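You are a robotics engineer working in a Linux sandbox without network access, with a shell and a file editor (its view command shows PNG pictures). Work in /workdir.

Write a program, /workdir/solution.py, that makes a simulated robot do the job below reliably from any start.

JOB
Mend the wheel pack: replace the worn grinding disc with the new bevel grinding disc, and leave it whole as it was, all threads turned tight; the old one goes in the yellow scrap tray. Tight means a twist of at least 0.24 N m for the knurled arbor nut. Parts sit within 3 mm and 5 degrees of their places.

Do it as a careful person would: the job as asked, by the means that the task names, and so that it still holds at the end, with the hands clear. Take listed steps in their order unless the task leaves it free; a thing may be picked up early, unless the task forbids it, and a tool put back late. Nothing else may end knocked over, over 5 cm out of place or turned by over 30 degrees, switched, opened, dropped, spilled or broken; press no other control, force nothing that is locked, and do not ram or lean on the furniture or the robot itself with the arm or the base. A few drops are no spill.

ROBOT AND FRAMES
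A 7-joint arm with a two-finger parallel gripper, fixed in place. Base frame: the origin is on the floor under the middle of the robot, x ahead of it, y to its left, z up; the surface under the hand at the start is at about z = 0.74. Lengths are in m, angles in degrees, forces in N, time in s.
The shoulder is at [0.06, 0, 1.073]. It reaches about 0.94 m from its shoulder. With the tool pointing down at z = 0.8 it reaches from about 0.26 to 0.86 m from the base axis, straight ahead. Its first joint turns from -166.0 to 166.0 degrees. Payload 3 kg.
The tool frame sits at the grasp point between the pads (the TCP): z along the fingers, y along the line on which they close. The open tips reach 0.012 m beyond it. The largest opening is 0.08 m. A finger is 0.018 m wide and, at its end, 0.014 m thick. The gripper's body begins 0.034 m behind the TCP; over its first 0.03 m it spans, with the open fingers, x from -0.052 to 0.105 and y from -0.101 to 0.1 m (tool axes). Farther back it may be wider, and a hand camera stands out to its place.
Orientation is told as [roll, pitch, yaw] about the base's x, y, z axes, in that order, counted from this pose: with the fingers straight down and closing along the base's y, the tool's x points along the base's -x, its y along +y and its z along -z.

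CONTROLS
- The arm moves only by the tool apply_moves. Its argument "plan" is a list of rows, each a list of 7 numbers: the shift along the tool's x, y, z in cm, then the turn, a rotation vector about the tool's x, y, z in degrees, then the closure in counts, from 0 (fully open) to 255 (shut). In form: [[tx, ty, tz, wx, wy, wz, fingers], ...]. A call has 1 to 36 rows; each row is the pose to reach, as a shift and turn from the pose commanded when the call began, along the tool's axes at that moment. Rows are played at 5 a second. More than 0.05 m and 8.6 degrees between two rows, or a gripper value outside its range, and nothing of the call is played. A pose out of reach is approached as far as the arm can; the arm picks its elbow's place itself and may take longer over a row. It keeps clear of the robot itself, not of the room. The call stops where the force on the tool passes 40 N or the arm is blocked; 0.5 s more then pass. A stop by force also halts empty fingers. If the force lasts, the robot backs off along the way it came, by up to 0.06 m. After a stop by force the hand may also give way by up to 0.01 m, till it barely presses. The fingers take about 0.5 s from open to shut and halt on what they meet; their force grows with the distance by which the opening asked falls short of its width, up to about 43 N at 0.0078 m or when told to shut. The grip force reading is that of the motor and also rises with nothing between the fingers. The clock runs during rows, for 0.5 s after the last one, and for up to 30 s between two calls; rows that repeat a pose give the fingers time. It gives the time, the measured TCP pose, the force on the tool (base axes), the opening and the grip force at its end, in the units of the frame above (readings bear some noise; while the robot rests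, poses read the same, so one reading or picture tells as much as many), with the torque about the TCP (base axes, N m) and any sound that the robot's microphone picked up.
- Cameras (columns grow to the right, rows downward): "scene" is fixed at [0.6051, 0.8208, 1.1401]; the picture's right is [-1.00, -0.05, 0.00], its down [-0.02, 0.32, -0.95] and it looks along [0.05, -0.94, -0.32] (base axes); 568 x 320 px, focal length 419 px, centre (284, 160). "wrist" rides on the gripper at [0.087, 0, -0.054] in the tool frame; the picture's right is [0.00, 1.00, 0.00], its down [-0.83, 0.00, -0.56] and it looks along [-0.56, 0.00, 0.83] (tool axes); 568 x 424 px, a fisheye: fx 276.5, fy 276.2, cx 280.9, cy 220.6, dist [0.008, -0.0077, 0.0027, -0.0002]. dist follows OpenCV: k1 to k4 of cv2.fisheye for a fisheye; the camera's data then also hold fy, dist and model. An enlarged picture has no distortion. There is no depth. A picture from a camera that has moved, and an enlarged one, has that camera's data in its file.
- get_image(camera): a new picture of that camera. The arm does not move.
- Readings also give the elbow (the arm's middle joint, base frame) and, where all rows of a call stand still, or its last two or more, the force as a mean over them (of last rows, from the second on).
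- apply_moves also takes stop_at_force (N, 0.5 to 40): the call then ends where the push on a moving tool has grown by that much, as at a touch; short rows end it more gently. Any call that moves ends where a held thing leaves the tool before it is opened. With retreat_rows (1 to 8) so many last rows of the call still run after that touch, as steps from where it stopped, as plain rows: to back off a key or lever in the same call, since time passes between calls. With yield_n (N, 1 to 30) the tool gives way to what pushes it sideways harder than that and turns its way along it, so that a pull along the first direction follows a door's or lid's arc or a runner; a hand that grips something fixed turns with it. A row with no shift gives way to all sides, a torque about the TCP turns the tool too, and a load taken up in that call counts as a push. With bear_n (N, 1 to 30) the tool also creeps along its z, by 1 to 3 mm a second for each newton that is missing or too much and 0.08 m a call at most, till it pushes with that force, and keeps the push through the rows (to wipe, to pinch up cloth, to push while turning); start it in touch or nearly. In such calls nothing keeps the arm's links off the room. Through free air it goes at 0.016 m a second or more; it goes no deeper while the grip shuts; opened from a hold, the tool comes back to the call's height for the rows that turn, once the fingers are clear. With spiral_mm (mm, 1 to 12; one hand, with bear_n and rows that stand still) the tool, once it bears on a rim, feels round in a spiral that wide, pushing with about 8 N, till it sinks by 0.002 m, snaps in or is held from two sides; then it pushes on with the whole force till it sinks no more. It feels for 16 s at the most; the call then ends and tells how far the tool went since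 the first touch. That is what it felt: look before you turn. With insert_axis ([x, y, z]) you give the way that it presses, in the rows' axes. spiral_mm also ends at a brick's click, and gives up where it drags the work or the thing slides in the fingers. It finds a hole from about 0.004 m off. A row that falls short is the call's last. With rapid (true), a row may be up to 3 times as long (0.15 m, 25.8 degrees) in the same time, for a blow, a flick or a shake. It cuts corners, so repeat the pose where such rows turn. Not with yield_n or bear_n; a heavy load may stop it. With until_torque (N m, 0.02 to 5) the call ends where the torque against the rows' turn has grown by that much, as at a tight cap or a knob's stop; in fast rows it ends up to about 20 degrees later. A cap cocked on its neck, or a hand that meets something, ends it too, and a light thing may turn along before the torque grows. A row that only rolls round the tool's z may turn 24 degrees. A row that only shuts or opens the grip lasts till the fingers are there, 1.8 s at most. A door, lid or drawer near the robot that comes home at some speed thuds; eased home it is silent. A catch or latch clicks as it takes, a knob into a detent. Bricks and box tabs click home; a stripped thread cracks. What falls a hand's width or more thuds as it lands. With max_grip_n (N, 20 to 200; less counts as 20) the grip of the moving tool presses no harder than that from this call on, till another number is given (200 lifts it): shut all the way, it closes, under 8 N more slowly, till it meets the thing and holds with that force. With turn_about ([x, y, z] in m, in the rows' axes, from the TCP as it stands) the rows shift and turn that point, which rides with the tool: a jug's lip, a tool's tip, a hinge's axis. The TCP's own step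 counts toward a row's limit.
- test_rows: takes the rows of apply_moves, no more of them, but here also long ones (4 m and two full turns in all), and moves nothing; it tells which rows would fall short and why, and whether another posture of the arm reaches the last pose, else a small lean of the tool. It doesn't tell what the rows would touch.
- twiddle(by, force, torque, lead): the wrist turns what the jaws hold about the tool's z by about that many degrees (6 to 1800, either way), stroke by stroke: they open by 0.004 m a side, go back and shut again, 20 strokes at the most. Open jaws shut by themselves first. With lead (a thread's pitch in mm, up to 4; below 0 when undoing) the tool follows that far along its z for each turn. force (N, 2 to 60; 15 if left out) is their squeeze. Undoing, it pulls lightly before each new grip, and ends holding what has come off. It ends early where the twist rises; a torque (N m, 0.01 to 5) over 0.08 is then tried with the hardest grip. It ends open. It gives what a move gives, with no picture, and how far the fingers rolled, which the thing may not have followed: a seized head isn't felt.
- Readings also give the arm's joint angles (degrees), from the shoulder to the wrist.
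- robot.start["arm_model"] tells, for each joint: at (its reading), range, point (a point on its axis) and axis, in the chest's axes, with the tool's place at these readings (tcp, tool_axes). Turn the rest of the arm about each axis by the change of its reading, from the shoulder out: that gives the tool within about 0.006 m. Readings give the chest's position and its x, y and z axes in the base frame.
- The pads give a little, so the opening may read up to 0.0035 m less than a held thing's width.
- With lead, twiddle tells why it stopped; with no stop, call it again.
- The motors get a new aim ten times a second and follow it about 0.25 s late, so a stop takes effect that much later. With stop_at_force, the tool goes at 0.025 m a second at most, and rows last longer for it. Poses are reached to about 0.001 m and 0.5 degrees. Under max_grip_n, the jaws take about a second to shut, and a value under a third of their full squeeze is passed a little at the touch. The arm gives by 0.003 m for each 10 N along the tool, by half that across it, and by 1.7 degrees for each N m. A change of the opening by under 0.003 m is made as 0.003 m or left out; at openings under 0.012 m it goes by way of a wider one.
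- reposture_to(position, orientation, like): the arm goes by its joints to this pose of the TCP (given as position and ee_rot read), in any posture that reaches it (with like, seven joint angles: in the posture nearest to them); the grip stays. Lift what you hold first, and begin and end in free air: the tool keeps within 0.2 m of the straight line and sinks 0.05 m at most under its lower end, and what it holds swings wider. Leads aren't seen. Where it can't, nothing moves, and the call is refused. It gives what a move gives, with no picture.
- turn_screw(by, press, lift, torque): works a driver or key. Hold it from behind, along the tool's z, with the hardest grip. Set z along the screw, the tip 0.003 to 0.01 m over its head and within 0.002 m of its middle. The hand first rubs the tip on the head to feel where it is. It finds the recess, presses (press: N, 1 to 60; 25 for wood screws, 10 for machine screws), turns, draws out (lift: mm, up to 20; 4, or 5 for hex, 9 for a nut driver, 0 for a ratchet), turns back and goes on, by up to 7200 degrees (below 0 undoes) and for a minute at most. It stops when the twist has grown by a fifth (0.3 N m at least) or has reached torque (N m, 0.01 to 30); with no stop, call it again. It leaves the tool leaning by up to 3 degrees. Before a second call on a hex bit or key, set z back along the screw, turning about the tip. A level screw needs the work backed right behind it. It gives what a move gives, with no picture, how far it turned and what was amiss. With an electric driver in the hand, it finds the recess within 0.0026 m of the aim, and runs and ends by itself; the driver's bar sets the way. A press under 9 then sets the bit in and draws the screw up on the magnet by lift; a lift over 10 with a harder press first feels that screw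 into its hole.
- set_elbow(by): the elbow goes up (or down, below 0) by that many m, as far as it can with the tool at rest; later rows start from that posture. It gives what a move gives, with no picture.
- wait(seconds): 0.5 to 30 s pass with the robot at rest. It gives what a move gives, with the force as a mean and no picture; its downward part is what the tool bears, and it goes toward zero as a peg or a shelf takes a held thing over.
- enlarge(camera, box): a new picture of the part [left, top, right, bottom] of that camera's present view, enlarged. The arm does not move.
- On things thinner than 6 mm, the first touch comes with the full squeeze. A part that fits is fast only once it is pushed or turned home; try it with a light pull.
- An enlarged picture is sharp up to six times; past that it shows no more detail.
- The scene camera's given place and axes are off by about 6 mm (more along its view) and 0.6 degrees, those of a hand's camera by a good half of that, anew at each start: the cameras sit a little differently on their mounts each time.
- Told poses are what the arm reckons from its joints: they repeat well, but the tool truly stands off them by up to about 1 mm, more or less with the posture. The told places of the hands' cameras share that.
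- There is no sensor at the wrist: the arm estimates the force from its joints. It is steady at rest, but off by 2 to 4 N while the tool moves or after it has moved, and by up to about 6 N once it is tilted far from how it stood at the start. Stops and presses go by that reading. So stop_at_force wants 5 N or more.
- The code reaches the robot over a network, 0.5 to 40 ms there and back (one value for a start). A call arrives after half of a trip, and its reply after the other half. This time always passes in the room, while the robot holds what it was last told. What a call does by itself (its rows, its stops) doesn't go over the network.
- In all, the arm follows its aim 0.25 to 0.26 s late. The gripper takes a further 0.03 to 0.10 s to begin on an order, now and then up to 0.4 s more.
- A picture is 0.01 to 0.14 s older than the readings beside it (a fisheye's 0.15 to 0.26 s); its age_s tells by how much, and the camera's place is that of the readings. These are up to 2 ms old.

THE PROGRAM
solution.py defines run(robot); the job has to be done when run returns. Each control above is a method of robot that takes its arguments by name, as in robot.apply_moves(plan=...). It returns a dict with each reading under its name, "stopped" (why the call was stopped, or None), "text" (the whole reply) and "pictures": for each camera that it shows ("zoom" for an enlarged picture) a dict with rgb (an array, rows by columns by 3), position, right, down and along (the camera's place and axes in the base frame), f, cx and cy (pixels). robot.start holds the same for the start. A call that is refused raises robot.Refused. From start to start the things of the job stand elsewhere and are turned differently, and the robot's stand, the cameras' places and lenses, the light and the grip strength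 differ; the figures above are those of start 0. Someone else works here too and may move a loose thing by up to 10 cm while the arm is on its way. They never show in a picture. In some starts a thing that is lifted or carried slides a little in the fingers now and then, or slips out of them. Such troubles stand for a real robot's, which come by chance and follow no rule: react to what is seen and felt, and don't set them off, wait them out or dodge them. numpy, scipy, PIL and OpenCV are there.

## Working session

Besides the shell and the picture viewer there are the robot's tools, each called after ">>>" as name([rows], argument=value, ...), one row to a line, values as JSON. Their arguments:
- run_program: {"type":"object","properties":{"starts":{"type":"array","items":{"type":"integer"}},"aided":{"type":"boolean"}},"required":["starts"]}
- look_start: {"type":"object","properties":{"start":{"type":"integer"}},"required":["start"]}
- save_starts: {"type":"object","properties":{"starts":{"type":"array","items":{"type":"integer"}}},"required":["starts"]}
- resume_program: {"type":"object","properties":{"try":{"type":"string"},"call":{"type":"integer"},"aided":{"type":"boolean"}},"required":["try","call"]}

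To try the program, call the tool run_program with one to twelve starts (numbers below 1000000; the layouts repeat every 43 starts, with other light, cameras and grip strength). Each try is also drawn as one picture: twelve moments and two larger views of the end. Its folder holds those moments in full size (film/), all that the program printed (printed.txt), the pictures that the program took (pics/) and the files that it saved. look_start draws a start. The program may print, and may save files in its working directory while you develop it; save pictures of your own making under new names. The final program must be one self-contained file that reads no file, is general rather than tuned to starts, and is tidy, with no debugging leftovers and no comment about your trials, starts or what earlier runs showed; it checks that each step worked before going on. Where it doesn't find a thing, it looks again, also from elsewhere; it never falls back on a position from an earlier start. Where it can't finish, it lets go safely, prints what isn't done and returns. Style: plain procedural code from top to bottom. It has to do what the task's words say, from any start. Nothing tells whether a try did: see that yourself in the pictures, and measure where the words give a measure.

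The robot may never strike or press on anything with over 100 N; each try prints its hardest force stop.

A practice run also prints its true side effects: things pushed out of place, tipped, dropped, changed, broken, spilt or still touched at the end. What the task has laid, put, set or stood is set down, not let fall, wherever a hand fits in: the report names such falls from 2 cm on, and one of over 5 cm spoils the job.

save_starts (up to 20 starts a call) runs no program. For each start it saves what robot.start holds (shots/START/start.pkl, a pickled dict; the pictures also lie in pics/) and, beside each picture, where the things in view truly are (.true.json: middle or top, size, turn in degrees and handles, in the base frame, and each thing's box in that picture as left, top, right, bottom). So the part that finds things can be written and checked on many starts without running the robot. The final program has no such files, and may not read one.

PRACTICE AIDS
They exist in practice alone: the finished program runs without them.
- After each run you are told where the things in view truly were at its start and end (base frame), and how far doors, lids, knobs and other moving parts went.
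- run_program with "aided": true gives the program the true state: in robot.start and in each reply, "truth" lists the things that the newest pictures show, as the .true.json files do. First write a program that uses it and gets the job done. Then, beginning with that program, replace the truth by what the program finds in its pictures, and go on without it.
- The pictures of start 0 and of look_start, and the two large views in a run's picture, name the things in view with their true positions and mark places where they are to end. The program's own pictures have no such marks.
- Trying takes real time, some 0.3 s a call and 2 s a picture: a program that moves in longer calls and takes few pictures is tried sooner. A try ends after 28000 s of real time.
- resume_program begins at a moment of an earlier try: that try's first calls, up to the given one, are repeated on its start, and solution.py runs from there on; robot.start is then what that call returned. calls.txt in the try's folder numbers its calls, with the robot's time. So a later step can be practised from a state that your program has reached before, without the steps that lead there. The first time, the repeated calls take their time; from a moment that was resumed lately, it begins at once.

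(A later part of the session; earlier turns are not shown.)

```bash
cd /workdir && cat src/c_vis.py src/d_map.py
```

```text
# ---------------------------------------------------------------- pictures

def project(cam, points):
    """Pixels (u, v) of base-frame points."""
    d = np.asarray(points, float) - cam["position"]
    x, y, z = d @ cam["right"], d @ cam["down"], d @ cam["along"]
    if cam.get("model") == "fisheye":
        r = np.maximum(np.hypot(x, y), 1e-9)
        a = np.arctan2(r, z)
        k = cam["dist"]
        scale = a * (1 + a * a * (k[0] + a * a * (k[1] + a * a * (k[2] + a * a * k[3])))) / r
    else:
        scale = 1 / np.maximum(z, 1e-3)
    return np.stack([cam["cx"] + cam["f"] * x * scale,
                     cam["cy"] + cam.get("fy", cam["f"]) * y * scale], -1)


def sample(image, uv, outside=0.0):
    """Bilinear values of an image at pixels of shape (n, m, 2)."""
    uv = np.asarray(uv, np.float32)
    return cv2.remap(image, uv[..., 0], uv[..., 1], cv2.INTER_LINEAR,
                     borderMode=cv2.BORDER_CONSTANT, borderValue=(outside,) * 4)


def clear_view(cam):
    """Mask of the pixels that neither the hand, its load nor the lens's rim hides."""
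    rows, cols = cam["rgb"].shape[:2]
    mask = np.zeros((rows, cols), np.uint8)
    mask[3:-3, 3:-3] = 1
    if "tool" not in cam:
        return mask
    tcp, axes, opening = cam["tool"]
    if cam.get("model") == "fisheye":
        v, u = np.mgrid[:rows, :cols]
        mask[np.hypot(u - cam["cx"], v - cam["cy"]) > 1.0 * cam["f"]] = 0
    half = opening / 2
    blocks = [[(x, y, -0.036) for x in (-0.05, 0.034) for y in np.linspace(-0.1, 0.1, 21)]]
    for side in (-1, 1):
        tip = [(x, side * (half + y), z) for x in (-0.011, 0.011)
               for y in (-0.001, 0.017) for z in (-0.009, 0.0135)]
        root = [(x, side * (half + y), z) for x in (-0.013, 0.013)
                for y, z in ((0.006, -0.008), (0.02, 0.0), (0.014, -0.036), (0.036, -0.022), (0.036, -0.036))]
        blocks += [tip, root]
    if cam.get("load"):
        turn = np.linspace(0, 2 * np.pi, 24)
        blocks.append([(cam["load"] * np.cos(t), cam["load"] * np.sin(t), z) for t in turn for z in (-0.005, 0.016)])
    for block in blocks:
        uv = np.clip(project(cam, tcp + np.array(block) @ axes.T), -2e4, 2e4)
        if block is blocks[0]:
            edge = uv[21:]
            cv2.fillPoly(mask, [np.int32(np.vstack([edge, edge[::-1] + (0, 2e3)]))], 0)
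        else:
            cv2.fillConvexPoly(mask, cv2.convexHull(np.int32(uv)), 0)
    return mask


def prepare(cam, tone=None):
    """Adds the channels in which things are sought: log brightness and log colour ratios.

    They count from the given tone, or else from that of the picture's grey areas.
    """
    logs = np.log(cv2.GaussianBlur(cam["rgb"].astype(np.float32), (0, 0), 0.8) + 8)
    channels = np.stack([logs.mean(2), logs[..., 0] - logs[..., 1], logs[..., 2] - logs[..., 1]])
    cam["clear"] = clear_view(cam)
    if tone is None:
        tone = np.median(channels[:, (cam["clear"] > 0) & (np.hypot(*channels[1:]) < 0.4)], 1)
    cam["tone"] = tone
    cam["grey"], cam["red"], cam["blue"] = channels - tone[:, None, None]
    return cam


def axis_frame(axis):
    """Two unit vectors across an axis."""
    a = np.cross(axis, (1.0, 0, 0) if abs(axis[0]) < 0.8 else (0, 1.0, 0))
    a /= np.linalg.norm(a)
    return a, np.cross(axis, a)


def ring_points(cam, shape, foot, axis):
    """Points on those edges of a round part that the camera can see.

    Gives their offsets from the foot, their outward normals in the picture and their ring numbers.
    """
    a, b = axis_frame(axis)
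    offsets, normals, numbers = [], [], []
    for number, (radius, height, faces, _, _) in enumerate(shape["rings"]):
        turn = np.linspace(0, 2 * np.pi, int(24 + 2400 * radius), endpoint=False)
        out = np.outer(np.cos(turn), a) + np.outer(np.sin(turn), b)
        offset = radius * out + height * axis
        eye = cam["position"] - foot - offset
        eye /= np.linalg.norm(eye, axis=1, keepdims=True)
        facing = [np.cos(np.radians(f)) * (out * eye).sum(1) + np.sin(np.radians(f)) * (eye @ axis)
                  for f in faces]
        if len(facing) == 1:
            seen = facing[0] > 0.15
        else:
            seen = (np.maximum(*facing) > 0.06) & (np.minimum(*facing) < -0.06)
        if radius < 0.7 * shape["radius"]:
            seen &= np.sign(sum(faces)) * (eye @ axis) > 0.1
        for cover_radius, cover_height in shape.get("covers", ()):
            if cover_height > height + 1e-4:
                rise = (cover_height - height) / np.maximum(eye @ axis, 0.05)
                passing = offset + rise[:, None] * eye - cover_height * axis
                seen &= np.linalg.norm(passing, axis=1) > cover_radius
        uv = project(cam, foot + offset)
        along = project(cam, foot + offset + 1e-4 * np.cross(axis, out)) - uv
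        normal = along[:, ::-1] * (1, -1) / np.linalg.norm(along, axis=1, keepdims=True)
        normal *= np.sign(((project(cam, foot + offset + 1e-4 * out) - uv) * normal).sum(1))[:, None]
        seen &= sample(cam["clear"], uv[None])[0] > 0
        offsets.append(offset[seen])
        normals.append(normal[seen])
        numbers.append(np.full(seen.sum(), number))
    return np.vstack(offsets), np.vstack(normals), np.concatenate(numbers)


def edge_steps(cam, shape, uv, normals, numbers, shifts, gap):
    """Step of each ring's own channel across its edge, at the given shifts along the normals."""
    steps = np.zeros((len(uv), len(shifts)), np.float32)
    spots = uv[:, None] + shifts[None, :, None] * normals[:, None]
    for number, (_, _, _, channel, sign) in enumerate(shape["rings"]):
        own = numbers == number
        if own.any():
            reach = gap * normals[own][:, None]
            step = sample(cam[channel], spots[own] + reach, np.nan) - sample(cam[channel], spots[own] - reach, np.nan)
            steps[own] = np.nan_to_num(step * sign if sign else np.abs(step))
    return steps


def fit_rings(cam, shape, foot, axis, tilts, windows=(3, 2, 1.2, 0.8, 0.6, 0.6)):
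    """Moves a round part until its edges lie on the picture's; the windows are in mm.

    Gives its foot, its axis and the share of its visible edges that were found.
    """
    share = 0.0
    for window in windows:
        offsets, normals, numbers = ring_points(cam, shape, foot, axis)
        if len(offsets) < 25:
            return foot, axis, 0.0
        uv = project(cam, foot + offsets)
        pixel = cam["f"] * 0.001 / np.linalg.norm(foot - cam["position"])
        shifts = np.linspace(-1, 1, 31) * max(window * pixel, 2.0)
        steps = edge_steps(cam, shape, uv, normals, numbers, shifts, max(1.2, 0.2 * pixel))
        best = np.argmax(steps * (1 - 0.4 * (shifts / shifts[-1]) ** 2), 1)
        strength = steps[np.arange(len(uv)), best]
        peak = np.maximum(steps - 0.6 * strength[:, None], 0) * (np.abs(shifts - shifts[best][:, None]) < 2.5)
        miss = (peak * shifts).sum(1) / (peak.sum(1) + 1e-9) / pixel
        found = (strength > 0.04) & (best > 0) & (best < len(shifts) - 1)
        share = np.mean(found & (np.abs(miss) < 0.3))
        a, b = axis_frame(axis)
        moves = [0.001 * e for e in np.eye(3)]
        if tilts:
            moves += [np.cross(e, offsets) * np.radians(1) for e in (a, b)]
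        slope = np.stack([((project(cam, foot + offsets + 0.1 * m) - uv) * normals).sum(1) * 10 / pixel
                          for m in moves], 1)
        change = np.zeros(len(moves))
        for spread in (window, window / 2, window / 4):
            weight = found * np.minimum(strength / 0.15, 1) / (1 + ((miss - slope @ change) / spread) ** 2) ** 2
            change = np.linalg.solve(slope.T @ (weight[:, None] * slope) + 0.01 * np.eye(len(moves)),
                                     slope.T @ (weight * miss))
        foot = foot + 0.001 * change[:3]
        if tilts:
            axis = Rotation.from_rotvec(np.radians(change[3] * a + change[4] * b)).apply(axis)
    return foot, axis, share


def best_shifts(cam, shape, foot, axis, reach, count):
    """The places across the line of sight, within reach of the foot, where the edges match best."""
    offsets, normals, numbers = ring_points(cam, shape, foot, axis)
    if len(offsets) < 25:
        return []
    sight = (foot - cam["position"]) / np.linalg.norm(foot - cam["position"])
    a, b = axis_frame(sight)
    ticks = np.arange(-reach, reach + 1e-6, 0.0007)
    grid = (ticks[:, None, None] * a + ticks[None, :, None] * b).reshape(-1, 3)
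    uv = project(cam, foot + offsets)
    slide = project(cam, foot + grid) - project(cam, foot)
    gap = max(1.5, cam["f"] * 0.0007 / np.linalg.norm(foot - cam["position"]))
    score = np.zeros(len(grid))
    for number, (_, _, _, channel, sign) in enumerate(shape["rings"]):
        own = numbers == number
        if own.any():
            spots = uv[own][None] + slide[:, None]
            step = (sample(cam[channel], spots + gap * normals[own], np.nan)
                    - sample(cam[channel], spots - gap * normals[own], np.nan))
            score += np.clip(np.nan_to_num(step * sign if sign else np.abs(step)), 0, 0.3).sum(1)
    score = score.reshape(len(ticks), -1)
    peaks = np.flatnonzero(score == ndimage.maximum_filter(score, 5))
    return [foot + grid[i] for i in peaks[np.argsort(-score.flat[peaks])][:count]]


def locate(cam, shape, guesses, reach, tilts):
    """Best fit of a round part, begun from one guess (foot, axis) after another until it fits very well."""
    best = (*guesses[0], 0.0)
    for number, (foot, axis) in enumerate(guesses):
        if best[2] > (0.9 if number < 3 else 0.78):
            break
        for start in best_shifts(cam, shape, foot, axis, reach, 2):
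            fits = [best, fit_rings(cam, shape, start, axis, False)]
            if tilts:
                fits.append(fit_rings(cam, shape, fits[1][0], axis, True, (1.5, 1.0, 0.8, 0.6, 0.6)))
                fits.append(fit_rings(cam, shape, start, axis, True))
            best = max(fits, key=lambda fit: fit[2])
    return fit_rings(cam, shape, best[0], best[1], tilts, (0.8, 0.6, 0.6)) if best[2] else best


def circle_in(cam, middle, axis, radius):
    """The pixels of a circle."""
    turn = np.linspace(0, 2 * np.pi, 90)[None, :, None]
    a, b = axis_frame(axis)
    return project(cam, middle + radius * (np.cos(turn) * a + np.sin(turn) * b))


def has_tint(cam, part, foot, axis):
    """Whether a thing at this pose is yellow or not, as that part is."""
    uv = circle_in(cam, foot + part["height"] / 2 * axis, axis, part["face"])
    values = sample(cam["blue"], uv)[sample(cam["clear"], uv) > 0]
    return len(values) > 10 and (np.median(values) < YELLOW) == part["yellow"]


def shows_underside(cam, foot, axis):
    """Whether the nut's upper face is its underside, where the bore has the wider chamfer."""
    foot = fit_rings(cam, dict(NUT, rings=NUT["rings"][:2]), foot, axis, False, (1, 0.6, 0.6))[0]
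    face = foot + NUT["height"] * axis * (axis[2] > 0)
    radii = np.arange(0.0095, 0.004, -0.00005)
    grey = np.vstack([sample(cam["grey"], circle_in(cam, face, axis, radius)) for radius in radii])
    off_face = np.abs(grey - grey[:10].mean(0)) > 0.06
    return np.median(radii[np.argmax(off_face, 0)] * off_face.any(0)) > 0.0073


def remounted(cam, error):
    """A wrist camera's data with the error of its mount (mm and degrees, in the tool's axes) taken out."""
    axes = cam["tool"][1]
    turn = Rotation.from_rotvec(axes @ error[3:6], degrees=True).as_matrix()
    return dict(cam, position=cam["position"] + axes @ error[:3] / 1000,
                **{name: turn @ cam[name] for name in ("right", "down", "along")})


def come_to_rest():
    note(state["robot"].wait(seconds=0.5))
    check_hold()


def camera_offset():
    """The part of the way from the TCP to the camera's told place that does not turn with the hand."""
    turns, ways = zip(*state["camera places"])
    terms = np.vstack([np.hstack([axes, np.eye(3)[:, :2]]) for axes in turns])
    return at_height(np.linalg.lstsq(terms, np.concatenate(ways), rcond=None)[0][3:], 0)


def wrist_picture(reply, name, masked):
    """The wrist camera's data from a reply; once it is calibrated, places count as the tool's readings do."""
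    cam = dict(reply["pictures"][name], tool=(state["tcp"], state["axes"], state["opening"]))
    state["camera places"].append((state["axes"], cam["position"] - state["tcp"]))
    if state["mount error"].any():
        cam["position"] = cam["position"] - camera_offset()
    if masked and state["held"]:
        cam["load"] = state["held"]["radius"] + 0.003
    return remounted(cam, state["mount error"])


def wide_view():
    """A whole picture of the wrist camera."""
    come_to_rest()
    state["wide"] = prepare(wrist_picture(state["robot"].get_image(camera="wrist"), "wrist", True))
    return state["wide"]


def close_view(point, radius, masked=True):
    """An enlarged picture of the wrist camera round a point."""
    come_to_rest()
    wide = state["wide"]
    as_then = wide["tool"][0] + wide["tool"][1] @ ((point - state["tcp"]) @ state["axes"])
    half = int(np.clip(wide["f"] * radius / np.linalg.norm(as_then - wide["position"]), 36, 150))
    u, v = np.clip(project(wide, as_then), half, np.array(wide["rgb"].shape[1::-1]) - half).astype(int).tolist()
    reply = state["robot"].enlarge(camera="wrist", box=[u - half, v - half, u + half, v + half])
    return prepare(wrist_picture(reply, "zoom", masked), wide["tone"])


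# ---------------------------------------------------------------- the table from above

def ground(middle, z, half):
    """A square grid of points at height z, CELL apart."""
    ticks = np.arange(-half, half + 1e-6, CELL)
    return np.stack(np.broadcast_arrays(middle[0] + ticks[None, :], middle[1] + ticks[:, None], z), -1)


def from_above(cam, channel, grid):
    """A channel of the picture laid on a grid; NaN where the grid isn't seen."""
    uv = project(cam, grid)
    return np.where(sample(cam["clear"], uv) > 0, sample(cam[channel], uv), np.nan).astype(np.float32)


def match_sides(views, grid, sides, angles, cap):
    """Best place for a set of straight edges: (middle, angle, score from 0 to 1).

    A side is (axis of its normal, offset along it, its middle, its length, weight) in the thing's
    own axes; the weight is above 0 where the view rises along that axis. A side whose middle is
    not 0 marks where an edge must have ended, and can only lower the score.
    """
    slopes = []
    for view in views:
        slopes.append([np.roll(view, -2, axis) - np.roll(view, 2, axis) for axis in (1, 0)])
    seen = np.isfinite(slopes).all(1, keepdims=True)
    slopes = np.where(seen, slopes, 0)
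    slopes *= np.minimum(1, cap / (np.linalg.norm(slopes, axis=1, keepdims=True) + 1e-6)) / cap
    gx, gy = np.float32(slopes.sum(0) / np.maximum(seen.sum(0), 1))
    size = len(grid)
    centre = (size - 1) / 2
    full = sum(abs(w) * length for _, _, middle, length, w in sides if middle == 0)

    def best_at(angle):
        c, s = np.cos(np.radians(angle)), np.sin(np.radians(angle))
        back = np.array([[c, -s, centre * (1 - c + s)], [s, c, centre * (1 - s - c)]])
        square = [cv2.warpAffine(np.float32(g), back, (size, size), flags=cv2.INTER_LINEAR | cv2.WARP_INVERSE_MAP)
                  for g in (c * gx + s * gy, c * gy - s * gx)]
        score = 0
        for axis, offset, middle, length, weight in sides:
            cells = int(length / CELL) | 1
            line = cv2.blur(square[axis], (cells, 1) if axis else (1, cells), borderType=cv2.BORDER_CONSTANT)
            shift = (middle, offset) if axis else (offset, middle)
            move = np.array([[1, 0, -shift[0] / CELL], [0, 1, -shift[1] / CELL]])
            share = weight * length / full * cv2.warpAffine(line, move, (size, size))
            score = score + (share if middle == 0 else np.minimum(share, 0))
        _, top, _, (u, v) = cv2.minMaxLoc(cv2.GaussianBlur(score, (0, 0), 1.0))
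        return grid[0, 0, :2] + CELL * (back @ (u, v, 1)), angle, top

    rough = max((best_at(angle) for angle in angles), key=lambda found: found[2])
    return max((best_at(rough[1] + d) for d in np.arange(-2, 2.1, 0.5)), key=lambda found: found[2])


def rectangle(length, width):
    """The sides of a rectangle that is brighter than its ground."""
    return [(0, -length / 2, 0, width, 1), (0, length / 2, 0, width, -1),
            (1, -width / 2, 0, length, 1), (1, width / 2, 0, length, -1)]


def steepness(view):
    """How much a view from above changes over a few cells."""
    smooth = cv2.GaussianBlur(view, (0, 0), 1.0)
    return np.hypot(*[np.roll(smooth, -2, axis) - np.roll(smooth, 2, axis) for axis in (0, 1)])


def ring_mean(view, inner, outer):
    """Mean of a view from above over a ring round each cell."""
    ticks = np.arange(-int(outer / CELL), int(outer / CELL) + 1) * CELL
    distance = np.hypot(ticks[:, None], ticks[None, :])
    ring = np.float32((distance >= inner) & (distance <= outer))
    return cv2.filter2D(np.float32(view), -1, ring / ring.sum())


def arbor_in(cam):
    """Where a picture shows the pack's green and brown discs above its dark base, or None."""
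    grid = ground((0.4, 0.1), TABLE, 0.8)[::2, ::2]
    toward = np.arctan2(cam["position"][1] - grid[..., 1], cam["position"][0] - grid[..., 0])
    votes = 1.0
    for radius, height, likeness in ((0.028, 0.064, -cam["red"] / 0.25), (0.027, 0.101, cam["red"] / 0.3),
                                     (0.028, 0.064, -cam["grey"] / 0.5), (0.052, 0.015, -cam["grey"] / 0.3)):
        likeness = np.float32(np.clip(likeness, 0, 1) * cam["clear"])
        rims = [grid + np.stack(np.broadcast_arrays(radius * np.cos(toward + turn), radius * np.sin(toward + turn),
                                                    height), -1) for turn in (-0.7, 0, 0.7)]
        votes = votes * np.mean([sample(likeness, project(cam, rim)) for rim in rims], 0)
    return grid[votes > 0.9 * votes.max()].mean(0) if votes.max() > 0.3 else None


def likely_spots(cams, part, around, half):
    """The places on the table, best first, where the pictures show a lone thing of the part's size and tint."""
    grid = ground(around, TABLE + 0.014, half)
    radius, score = part["radius"], 0
    for cam in cams:
        grey, blue = from_above(cam, "grey", grid), from_above(cam, "blue", grid)
        busy = np.clip(np.nan_to_num(steepness(grey) + steepness(blue)) / 0.3 - 0.15, 0, 1)
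        lone = ring_mean(busy, 0, radius) - 0.7 * ring_mean(busy, radius + 0.014, radius + 0.026)
        tinted = (blue < YELLOW) == part["yellow"]
        flat = ring_mean(tinted, part["face"] - 0.003, part["face"] + 0.003) * ring_mean(blue > YELLOW, 0.008, 0.014)
        on_edge = np.minimum(ring_mean(tinted, 0, radius) / 0.3, 1)
        score = np.maximum(score, lone * np.maximum(flat ** 2, 0.4 * on_edge))
    out = distance_out(np.moveaxis(grid, 2, 0))
    peaks = (score == ndimage.maximum_filter(score, 21)) & (score > 0.12) & (out > 0.22) & (out < 0.9)
    away = np.linalg.norm(grid[peaks][:, :2] - around[:2], axis=1)
    rank = score[peaks] - 0.5 * away + 0.3 * (away < 0.025)
    return list(grid[peaks][np.argsort(-rank)])


def bare_spots(cam):
    """Places of bare table near the arbor, each with a cost: lowest for wide room on the robot's side."""
    arbor = state["arbor"]
    grid = ground(arbor, TABLE, 0.34)
    grey, red, blue = (from_above(cam, channel, grid) for channel in ("grey", "red", "blue"))
    plain = (steepness(grey) < 0.07) & (np.hypot(red, blue) < 0.15)
    areas, _ = ndimage.label(plain)
    away = np.linalg.norm(grid - arbor, axis=2)
    beside = areas[plain & (away < 0.13)]
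    if len(beside) == 0:
        return []
    room = ndimage.distance_transform_edt(np.pad(areas == np.bincount(beside).argmax(), 1))[1:-1, 1:-1] * CELL
    wish = polar(max(distance_out(arbor) - 0.17, 0.36), azimuth(arbor), TABLE)
    cost = 10 * np.linalg.norm(grid - wish, axis=2) + 100 * np.maximum(0.065 - room, 0)
    out = distance_out(np.moveaxis(grid, 2, 0))
    good = (room > 0.04) & (away > 0.15) & (out > 0.33) & (out < 0.76)
    good[np.arange(len(grid)) % 5 > 0] = good[:, np.arange(len(grid)) % 5 > 0] = False
    return sorted(zip(cost[good], grid[good]), key=lambda spot: spot[0])
```

```bash
cd /workdir && cat src/e_plan.py src/f_find.py
```

```text
# ---------------------------------------------------------------- what is in the hand's way

def post(middle, radius, low, high):
    """Points on an upright cylinder."""
    rims = [(radius, z) for z in np.arange(high, low, -0.005)] + [(r, high) for r in np.arange(0, radius, 0.004)]
    return np.array([(middle[0] + r * np.cos(t), middle[1] + r * np.sin(t), z)
                     for r, z in rims for t in np.linspace(0, 2 * np.pi, int(1 + 1400 * r), endpoint=False)])


def sheet(corner, first, second, spacing):
    """Points on a parallelogram."""
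    a, b = (np.linspace(0, 1, int(np.linalg.norm(side) / spacing) + 2) for side in (first, second))
    return (corner + a[:, None, None] * first + b[None, :, None] * second).reshape(-1, 3)


def map_board(cams, around, half):
    """Notes the peg board and its pegs, if the pictures show it."""
    grid = ground(around, TABLE + 0.008, half)
    middle, angle, score = match_sides([from_above(cam, "grey", grid) for cam in cams], grid,
                                       rectangle(0.232, 0.161), range(0, 180, 3), 0.25)
    if score > 0.55:
        along, across, _ = turned("z", angle).T
        top = at_height(middle, TABLE + 0.008)
        pegs = [top + x * along + y * across for x in (-0.078, 0, 0.078) for y in (-0.043, 0.043)]
        state["things"]["board"] = (sheet(top - 0.118 * along - 0.083 * across, 0.236 * along, 0.166 * across, 0.005), 0.001)
        state["things"]["collars"] = (np.vstack([post(peg, 0.015, top[2], TABLE + 0.014) for peg in pegs]), 0.005)
        state["things"]["pegs"] = (np.vstack([post(peg, 0.005, top[2], TABLE + 0.024) for peg in pegs]), 0.007)


def map_tray(cams, around, half):
    """Notes the scrap tray, and tells whether the pictures show it."""
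    grid = ground(around, TABLE + 0.028, half)
    views = [np.clip(-from_above(cam, "blue", grid), 0.1, 0.8) for cam in cams]
    middle, angle, score = match_sides(views, grid, rectangle(0.14, 0.12), range(0, 180, 4), 0.4)
    if len(cams) == 1:
        # A wall that is seen from outside widens the outline down to its foot.
        eye = (cams[0]["position"] - at_height(middle, TABLE)) @ turned("z", angle)
        sides = [(axis, offset - weight * max(-weight * eye[axis] - abs(offset), 0) * 0.028 / eye[2], 0, length, weight)
                 for axis, offset, _, length, weight in rectangle(0.14, 0.12)]
        middle, angle, score = match_sides(views, grid, sides, angle + np.arange(-4, 5, 2), 0.4)
    if score < 0.5:
        return False
    state["tray"] = (at_height(middle, TRAY_FLOOR), turned("z", angle))
    corners = at_height(middle, TABLE) + np.array([(-1, -1, 0), (1, -1, 0), (1, 1, 0), (-1, 1, 0)]) * (0.067, 0.057, 0) @ turned("z", angle).T
    walls = [sheet(corners[i - 1], corners[i] - corners[i - 1], 0.028 * UP, 0.005) for i in range(4)]
    state["things"]["tray"] = (np.vstack(walls), 0.008)
    return True


def map_leaflet(cams):
    """Notes the sloping leaflet behind the arbor by its lower edge, if the pictures show it."""
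    heading = azimuth(state["arbor"])
    grid = ground(polar(distance_out(state["arbor"]) + 0.2, heading, 0), TABLE + 0.005, 0.45)
    middle, angle, score = match_sides([from_above(cam, "grey", grid) for cam in cams], grid,
                                       [(0, 0, 0, 0.4, 1), (0, 0, 0.27, 0.1, -2), (0, 0, -0.27, 0.1, -2)],
                                       heading + np.arange(-44, 45, 2), 0.25)
    if score > 0.55:
        back, across, _ = turned("z", angle).T
        face = sheet(at_height(middle, TABLE) - 0.22 * across, 0.44 * across, 0.175 * back + 0.265 * UP, 0.012)
        state["things"]["leaflet"] = (face, 0.025)


def map_cap(cams, around):
    """Notes the blue cap that stands near the leaflet, if the pictures show it."""
    grid = ground(around, TABLE + 0.018, 0.4)
    blue = np.mean([(from_above(cam, "blue", grid) > 0.3) & (from_above(cam, "red", grid) < -0.3) for cam in cams], 0)
    blue = ring_mean(blue, 0, 0.014)
    if blue.max() > 0.45:
        peak = grid.reshape(-1, 3)[blue.argmax()]
        middle = grid[(blue > 0.7 * blue.max()) & (np.linalg.norm(grid - peak, axis=2) < 0.04)].mean(0)
        state["things"]["cap"] = (post(middle, 0.014, TABLE, TABLE + 0.038), 0.015)


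def hand_boxes(opening):
    """Lowest and highest corners of the boxes that hold one half of the hand, in the tool's axes."""
    half = opening / 2
    return np.array([((-0.009, half, 0), (0.009, half + 0.015, 0.012)),
                     ((-0.01, half, -0.012), (0.01, half + 0.019, 0)),
                     ((-0.012, half, -0.034), (0.012, half + 0.032, -0.012)),
                     ((-0.036, 0, -0.13), (0.04, 0.104, -0.034)),
                     ((-0.052, 0, -0.13), (0, 0.104, -0.043)),
                     ((0.04, 0, -0.12), (0.106, 0.05, -0.052)),
                     ((0.04, 0, -0.12), (0.125, 0.05, -0.068))])


def lowest_of_hand(axes, opening):
    """How far the hand reaches down below the TCP."""
    boxes = hand_boxes(opening)
    down = -axes[2]
    return np.max(np.max(boxes * (down[0], abs(down[1]), down[2]), 1).sum(1))


def wrist_of(tcp, axes):
    """The point of the tool's axis at the wrist, and the wrist's middle."""
    neck = tcp - 0.207 * axes[:, 2]
    out = neck - SHOULDER
    return neck, neck - 0.088 * unit(out - (out @ axes[:, 2]) * axes[:, 2])


def strain(tcp, axes):
    """A cost for how near a pose takes the arm to its full stretch, or the wrist to a contortion."""
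    out = wrist_of(tcp, axes)[1] - SHOULDER
    stretch = np.linalg.norm(out)
    if stretch > STRETCH:
        return np.inf
    at_wrist = np.arccos((FOREARM ** 2 + stretch ** 2 - UPPER_ARM ** 2) / (2 * FOREARM * stretch))
    slope = np.arcsin(out[2] / stretch) - at_wrist - np.radians(12)
    inward = axes[:, 2] @ (np.sin(slope) * unit(at_height(out, 0)) - np.cos(slope) * UP)
    sideways = np.degrees(np.arctan2(axes[:, 2] @ unit(np.cross(UP, out)), max(inward, 0) + 0.1))
    spin = yaw_of(axes, azimuth(tcp) + MID_SPIN) - azimuth(tcp) + sideways
    return (80 * max(stretch - 0.7, 0) + 15 * max(0.1 - inward, 0) + 100 * max(-0.1 - inward, 0)
            + (sideways / 40) ** 2 + max(abs(spin - MID_SPIN) - 145, 0))


def gap_to(points, tcp, axes, opening):
    """Least distance of the hand and the forearm from the points; below 0 where one lies inside."""
    local = (points - tcp) @ axes
    local[:, 1] = np.abs(local[:, 1])
    gaps = []
    for low, high in hand_boxes(opening):
        outside = np.maximum(low - local, local - high)
        gaps.append(np.min(np.linalg.norm(np.maximum(outside, 0), axis=1) + np.minimum(outside.max(1), 0)))
    neck, wrist = wrist_of(tcp, axes)
    left = unit(np.cross(UP, wrist - SHOULDER))
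    elbow = wrist + 0.3 * unit(SHOULDER + 0.13 * UP - wrist)
    for a, b, radius in ((tcp - 0.15 * axes[:, 2], neck, 0.055), (neck, wrist, 0.052),
                         (wrist, elbow, 0.052), (wrist + 0.035 * left, elbow + 0.035 * left, 0.045)):
        share = np.clip((points - a) @ (b - a) / ((b - a) @ (b - a)), 0, 1)
        gaps.append(np.linalg.norm(points - a - share[:, None] * (b - a), axis=1).min() - radius)
    return min(gaps)


def obstacles(part):
    """What the hand must keep clear of while it handles a part: (points, the gap wished for)."""
    arbor = state["arbor"]
    stack = np.vstack([post(arbor, 0.028, TABLE, FLANGE["seat"]), post(arbor, 0.018, FLANGE["seat"], STUD_TOP)])
    things = [*state["things"].values(), (post(arbor, 0.062, TABLE, TABLE + 0.016), 0.001), (stack, 0.02)]
    for other in (NUT, FLANGE, WORN, NEW):
        place = state["places"][other["name"]]
        if other is not part and not on_arbor(place):
            things.append((post(place, other["radius"], TABLE, place[2] + other["height"]), 0.01))
    return things


def cheapest(choices, things, opening):
    """Of the choices (cost, TCP, axes), the cheapest once the arm's stretch and the hand's room are counted in."""
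    best = (35.0, None, None)
    for cost, tcp, axes in choices:
        if cost >= best[0]:
            break
        if tcp[2] - lowest_of_hand(axes, opening) < TABLE:
            continue
        cost += strain(tcp, axes)
        way_in = (tcp, tcp - 0.06 * axes[:, 2])
        for points, wished in things:
            if cost >= best[0]:
                break
            near = points[np.linalg.norm(points - tcp, axis=1) < 0.2 + 2 * (points[:, 2] - TABLE)]
            if len(near):
                gap = min(gap_to(near, position, axes, opening) for position in way_in)
                cost += 4 * np.clip(1 - gap / wished, 0, 1) ** 2 + (10 - 2500 * gap if gap < 0 else 0)
        if cost < best[0]:
            best = (cost, tcp, axes)
    return best[1:]


def best_pose(choices, opening, part):
    """The cheapest of the choices that the arm can take: its TCP and axes."""
    choices = sorted(choices, key=lambda choice: choice[0])
    things = obstacles(part)
    for _ in range(15):
        tcp, axes = cheapest(choices, things, opening)
        if tcp is None:
            break
        if within_reach(tcp, axes):
            return tcp, axes
        choices = [choice for choice in choices if np.abs(choice[2] - axes).max() > 0.1]
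    raise Setback(f"the hand has no room or reach at the {part['name']}'s place")


def hand_poses(place, lean, pointing=-UP):
    """The hand's turns about a direction, with a lean that lifts its camera's side: (cost, axes)."""
    return [(abs(spin) / 150, tool_axes(azimuth(place) + spin, pointing) @ turned("y", lean))
            for spin in range(-100, 191, 10)]


def rim_grips(part, foot, axis, leans):
    """The grips (cost, TCP, axes) on a part that lies on a face, for the given leans (cost, degrees)."""
    choices = []
    for cost, lean in leans:
        cos, sin = np.cos(np.radians(lean)), abs(np.sin(np.radians(lean)))
        for more, axes in hand_poses(foot, lean, -axis):
            for shallow in (0, 0.0015, 0.003):
                height = max(part["hold"], 0.0135) + 0.012 * (cos - 1) + 0.009 * sin + shallow
                tcp = foot + 0.01 * axis - axes[:, 2] * (height - 0.01) / cos
                choices.append((cost + more + 1000 * shallow, tcp, axes))
    return sorted(choices, key=lambda choice: choice[0])


def plan_grip(part, foot, axis):
    """TCP and axes for taking a loose part by its rim; unless it lies right side up, so that it can be turned up."""
    if abs(axis[2]) < 0.6:
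        heading = np.degrees(np.arctan2(axis[1], axis[0]))
        choices = []
        for cost, about, lean in ((0, 180, -33), (1, 180, -20), (2, 0, 45), (3, 180, 0), (4, 0, 30), (8, 0, 0)):
            axes = tool_axes(heading + about) @ turned("y", lean)
            choices.append((cost, foot + 0.01 * axis - 0.005 * axes[:, 2], axes))
    elif axis[2] < 0:
        leans = [(0, TURNING_LEAN), (12, 0), (14, 15), (14, -15), (15, 30)]
        choices = rim_grips(part, foot + part["height"] * axis, -axis, leans)
    else:
        choices = rim_grips(part, foot, axis, [(3 + abs(lean) / 8 if lean else 0, lean) for lean in range(-30, 31, 5)])
    return best_pose(choices, part["width"] + 0.013, part)


def fit_for_turning(part, spots):
    """The first few of the spots at which the hand has room to take a part that lies upside down and turn it."""
    things, opening = obstacles(part), part["width"] + 0.013
    fit = (spot for spot in spots
           if cheapest(rim_grips(part, spot[1], UP, [(31, TURNING_LEAN)]), things, opening)[0] is not None)
    return list(islice(fit, 3))


def plan_release(part, spots):
    """TCP and axes for setting the held part on one of the spots (cost, place).

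    It goes down right side up if the hand can lean that far, else on its edge, else upside down.
    """
    offset, axis = state["in hand"]
    slant = np.degrees(np.arctan2(axis[0], -axis[2]))
    tilts = [(3 + abs(tilt) / 8 if tilt else 0, tilt) for tilt in range(-40, 41, 5)]
    tilts += [(10, 91), (10, -91), (18, 180), (18, -180)]
    choices = []
    for cost, tilt in tilts:
        for more, axes in hand_poses(spots[0][1], slant - tilt):
            foot, rise = axes @ offset, (axes @ axis)[2]
            depth = part["radius"] * abs(np.sin(np.radians(tilt))) + part["height"] * max(-rise, 0) - foot[2]
            fall = max(lowest_of_hand(axes, part["width"]) - depth, 0)
            if fall < 0.012:
                shift = (-foot[0], -foot[1], depth + fall + 0.001)
                choices += [(cost + more + 400 * fall + extra, spot + shift, axes) for extra, spot in spots]
    return best_pose(choices, part["width"] + 0.009, part)

# ---------------------------------------------------------------- finding things

def on_arbor(place):
    return place[2] > TABLE + 0.09


def middle_of(part, foot, axis):
    return foot + part["height"] / 2 * axis


def middle_height(part, axis):
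    """How high a part's middle stands over what it rests on."""
    return part["radius"] * np.hypot(*axis[:2]) + part["height"] / 2 * abs(axis[2])


def look_from(place, back=0.0, z=CRUISE, spin=0, aside=0):
    """Takes the hand over a place, or so far short of it and so many degrees aside."""
    heading = azimuth(place) + aside
    travel(polar(np.clip(distance_out(place) - back, 0.38, 0.785), heading, z), tool_axes(heading + spin))


def is_reversed(cam, part, foot, axis, guess):
    """Whether a loose part lies the other way round than its fit says; where that doesn't show, the guess holds."""
    if abs(axis[2]) > 0.6 and part is not NUT:
        return part is not NEW and axis[2] < 0      # for the flange and the scrap, either side will do
    if abs(axis[2]) > 0.9 and abs(unit(cam["position"] - foot) @ axis) > 0.6 and not on_arbor(foot):
        return shows_underside(cam, foot, axis) == (axis[2] > 0)
    return axis @ guess < -0.8


def along_sight(cam, point, z):
    """The point at height z that the camera sees in line with the given one."""
    eye = cam["position"]
    return eye + (point - eye) * (z - eye[2]) / (point[2] - eye[2])


def sight(part, foot, reach, axes=None, in_hand=False):
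    """Looks closely for a part near a guessed foot. Gives a Sighting or None.

    It may lie along any of the given axes, the likeliest first; without them, it sits straight on the arbor.
    """
    mounted = axes is None
    axes = axes or [UP]
    middle = middle_of(part, foot, axes[0])
    cam = close_view(middle, part["radius"] + reach + 0.008, not in_hand)
    guesses = []
    for axis in axes:
        rise = 0 if in_hand else middle_height(part, axis) - middle_height(part, axes[0])
        guesses.append((along_sight(cam, middle, middle[2] + rise) - part["height"] / 2 * axis, axis))
    shape = part
    if on_arbor(foot) and not in_hand and part is not NUT:
        stud = [(0.0065 if z > 0.146 else 0.0105, TABLE + z - foot[2]) for z in np.arange(0.164, 0.122, -0.005)]
        shape = dict(part, covers=part.get("covers", []) + stud)
    fits = [locate(cam, NUT_HOME, guesses, reach, False)] if part is NUT and mounted else []
    if not fits or fits[0][2] < 0.85:
        fits.append(locate(cam, shape, guesses, reach, not mounted))
    foot, axis, share = max(fits, key=lambda fit: fit[2])
    if share < 0.62 or np.linalg.norm(foot - middle) > reach + 0.05 or not has_tint(cam, part, foot, axis):
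        return None
    if not in_hand and not mounted:
        flat = np.sign(axis[2]) * UP
        if angle_between(axis, flat) < np.degrees(0.0015 / part["radius"]):
            foot, axis, _ = fit_rings(cam, shape, foot, flat, False, (0.8, 0.6, 0.6))
        if is_reversed(cam, part, foot, axis, axes[0]):
            foot, axis = foot + part["height"] * axis, -axis
    return Sighting(foot, axis, share, cam)


def find_arbor():
    """Finds the wheel pack roughly, and then from close by."""
    for heading in (None, 30, -20, 80):
        if heading is not None:
            travel(polar(0.45, heading, 1.08), tool_axes(heading))
        place = arbor_in(wide_view())
        if place is None:
            place = arbor_in(prepare(dict(state["robot"].get_image(camera="scene")["pictures"]["scene"])))
        if place is not None:
            look_from(place, 0.14, 1.06)
            place = arbor_in(wide_view())
        if place is not None:
            state["arbor"] = place
            return
    raise Setback("the wheel pack is not in sight")


def calibrate(sightings):
    """Finds the error of the wrist camera's mount from sightings of the nut with the hand turned differently."""
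    def misses(guess):
        top = at_height(state["arbor"][:2] + guess[6:] / 1000, STUD_TOP)
        out = [guess[:3] / 4, guess[3:6] / 0.4]
        for foot, _, _, cam in sightings:
            seen = foot + (STUD_TOP - NUT["seat"]) * UP
            distance = np.linalg.norm(seen - cam["position"])
            true = remounted(cam, guess)
            out.append((project(true, top) - project(cam, seen)) / cam["f"] * distance / 0.00025)
            out.append([(np.linalg.norm(top - true["position"]) / distance - 1) / 0.007])
        return np.concatenate(out)

    fit = optimize.least_squares(misses, np.zeros(8), loss="soft_l1", f_scale=2)
    if np.median(np.abs(fit.fun)) > 2:
        raise Setback("the sightings of the nut disagree")
    state["mount error"] = fit.x[:6]
    state["arbor"] = state["arbor"] + (*fit.x[6:] / 1000, 0)


def survey():
    """Finds the pack, the tray, the new disc and what stands near them, and calibrates the wrist camera."""
    state["mount error"] = np.zeros(6)
    find_arbor()
    cams = [state["wide"]]
    for aside in (-20, 20):
        look_from(state["arbor"], 0.14, 1.06, aside=aside)
        cams.append(wide_view())
    sightings = []
    for spin, z in ((None, None), (135, 0.95), (90, 0.935), (45, 0.925), (-45, CRUISE)):
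        if spin is not None:
            move(at_height(state["arbor"], z), tool_axes(azimuth(state["arbor"]) + spin))
        seen = sight(NUT, at_height(state["arbor"], NUT["seat"]), 0.03)
        if seen:
            sightings.append(seen)
            state["arbor"] = at_height(seen.foot, TABLE)
        elif spin is None:
            raise Setback("the nut is not in sight")
    if len(sightings) < 4:
        raise Setback("the nut is not seen clearly")
    calibrate(sightings)
    arbor = state["arbor"]
    state["places"] = {part["name"]: at_height(arbor, part["seat"]) for part in (NUT, FLANGE, WORN)}
    cams = [remounted(cam, state["mount error"]) for cam in cams]
    map_leaflet(cams)
    map_cap(cams, arbor)
    map_board(cams, arbor, 0.55)
    for aside in (None, 40, -40):
        if aside:
            look_from(arbor, 0.1, 1.06, aside=aside)
            cams.append(wide_view())
        spots = likely_spots(cams, NEW, arbor, 0.5)
        if spots and map_tray(cams, arbor, 0.55):
            state["places"][NEW["name"]] = spots[0]
            return
    raise Setback("the scrap tray or the new disc is not in sight")


def over_pack(spin=0):
    """Takes the hand over the pack and measures its axis anew. Gives the foot of its topmost part."""
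    mounted = [part for part in (NUT, FLANGE, WORN, NEW) if on_arbor(state["places"][part["name"]])]
    top = (mounted + [SPACER])[0]
    for reach in (0.008, 0.02):
        travel(at_height(state["arbor"], CRUISE), tool_axes(azimuth(state["arbor"]) + spin))
        seen = sight(top, at_height(state["arbor"], top["seat"]), reach)
        if seen:
            foot, _, _, cam = seen
            seated = abs(foot[2] - top["seat"]) < 0.003
            state["arbor"] = at_height(along_sight(cam, foot, top["seat"]) if seated else foot, TABLE)
            return foot
        find_arbor()
    raise Setback(f"the {top['name']} is not seen on the pack")


def caught_on_pack(part):
    """The foot and axis of a part that has fallen on to the pack, or None."""
    travel(at_height(state["arbor"], CRUISE), tool_axes(azimuth(state["arbor"])))
    wide_view()
    for z in (part["seat"], STUD_TOP - 0.016, STUD_TOP):
        seen = sight(part, at_height(state["arbor"], z), 0.012, (UP, -UP))
        if seen:
            middle = middle_of(part, *seen[:2])
            if np.linalg.norm((middle - state["arbor"])[:2]) < 0.012 and middle[2] > part["seat"] + 0.003:
                return seen[:2]
    return None


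def sight_on_table(part, spots, axes):
    """The best sighting of a part that rests on or near the table at one of the spots, or None."""
    sightings = []
    for spot in spots:
        middle = along_sight(state["wide"], spot, TABLE + 0.002 + middle_height(part, axes[0]))
        seen = sight(part, middle - part["height"] / 2 * axes[0], 0.016, axes)
        if seen and -0.012 < middle_of(part, *seen[:2])[2] - TABLE - middle_height(part, seen.axis) < 0.03:
            sightings.append(seen)
            if seen.share > 0.75:
                break
    return max(sightings, key=lambda seen: seen.share, default=None)


def find_loose(part):
    """Looks for a part where it was last, then round about, whichever way it lies. Gives its foot and axis."""
    last, arbor = state["places"][part["name"]], state["arbor"]
    caught = np.linalg.norm((last - arbor)[:2]) < 0.06 and caught_on_pack(part)
    if caught:
        return caught
    axes = [state["lies"].get(part["name"], UP), UP, -UP]
    axes += [turned("z", heading) @ turned("y", tilt) @ UP
             for tilt, step in ((90, 12), (25, 60), (155, 60)) for heading in range(0, 360, step)]
    for place, back, z, spin, aside in ((last, 0, CRUISE, 0, 0), (last, 0.14, 1.06, 0, 0), (arbor, 0.1, 1.06, 0, -20),
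                                        (arbor, 0.1, 1.06, 0, 20), (arbor, -0.1, 1.06, 180, 0),
                                        (arbor, 0, 1.06, 90, 0), (arbor, 0, 1.06, -90, 0)):
        look_from(place, back, z, spin, aside)
        seen = sight_on_table(part, likely_spots([wide_view()], part, last, 0.5)[:6], axes)
        if seen and np.linalg.norm(seen.foot - state["tcp"]) > 0.21:
            look_from(seen.foot)
            wide_view()
            seen = sight_on_table(part, [middle_of(part, *seen[:2])], [seen.axis] + axes)
        if seen:
            state["places"][part["name"]], state["lies"][part["name"]] = seen[:2]
            return seen[:2]
    raise Setback(f"the {part['name']} is not in sight")


def find_tray():
    """Takes the hand over the scrap tray and measures its place anew."""
    for back, z, aside in ((0.02, 0.98, 0), (0.14, 1.06, 0), (0.1, 1.06, 25), (0.1, 1.06, -25)):
        look_from(state["tray"][0], back, z, aside=aside)
        for _ in range(3):
            last = state["tray"][0]
            if not map_tray([wide_view()], last, 0.35):
                break
            if np.linalg.norm(state["tray"][0] - last) < 0.025 and z < 1:
                return
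            z = 0.98
            look_from(state["tray"][0], 0.02, z)
    raise Setback("the scrap tray is not in sight")


def measure_hold(part):
    """Notes how the part sits in the fingers, and tells whether that is straight and true."""
    tcp, axes = state["tcp"], state["axes"]
    offset, axis = state["in hand"]
    if angle_between(axis, -UP) > 45:
        return False
    seen = sight(part, tcp + axes @ offset, 0.008, [axes @ turned("y", lean) @ axis for lean in (0, -20, 20)], True)
    if not seen:
        return False
    offset, axis, eye = (seen.foot - tcp) @ axes, seen.axis @ axes, (seen.cam["position"] - tcp) @ axes
    state["in hand"] = (offset, axis)
    if angle_between(axis, -UP) > np.degrees(0.0013 / part["radius"]) or np.hypot(*offset[:2]) > 0.003:
        return False
    # The grooves of the pads centre a straight part, which tells its distance from the camera.
    middle = middle_of(part, offset, axis)
    middle = eye + (middle - eye) * eye[0] / (eye[0] - middle[0])
    state["in hand"] = ((middle[2] + part["height"] / 2) * UP, -UP)
    return -0.0025 < state["in hand"][0][2] - part["hold"] < 0.005
```

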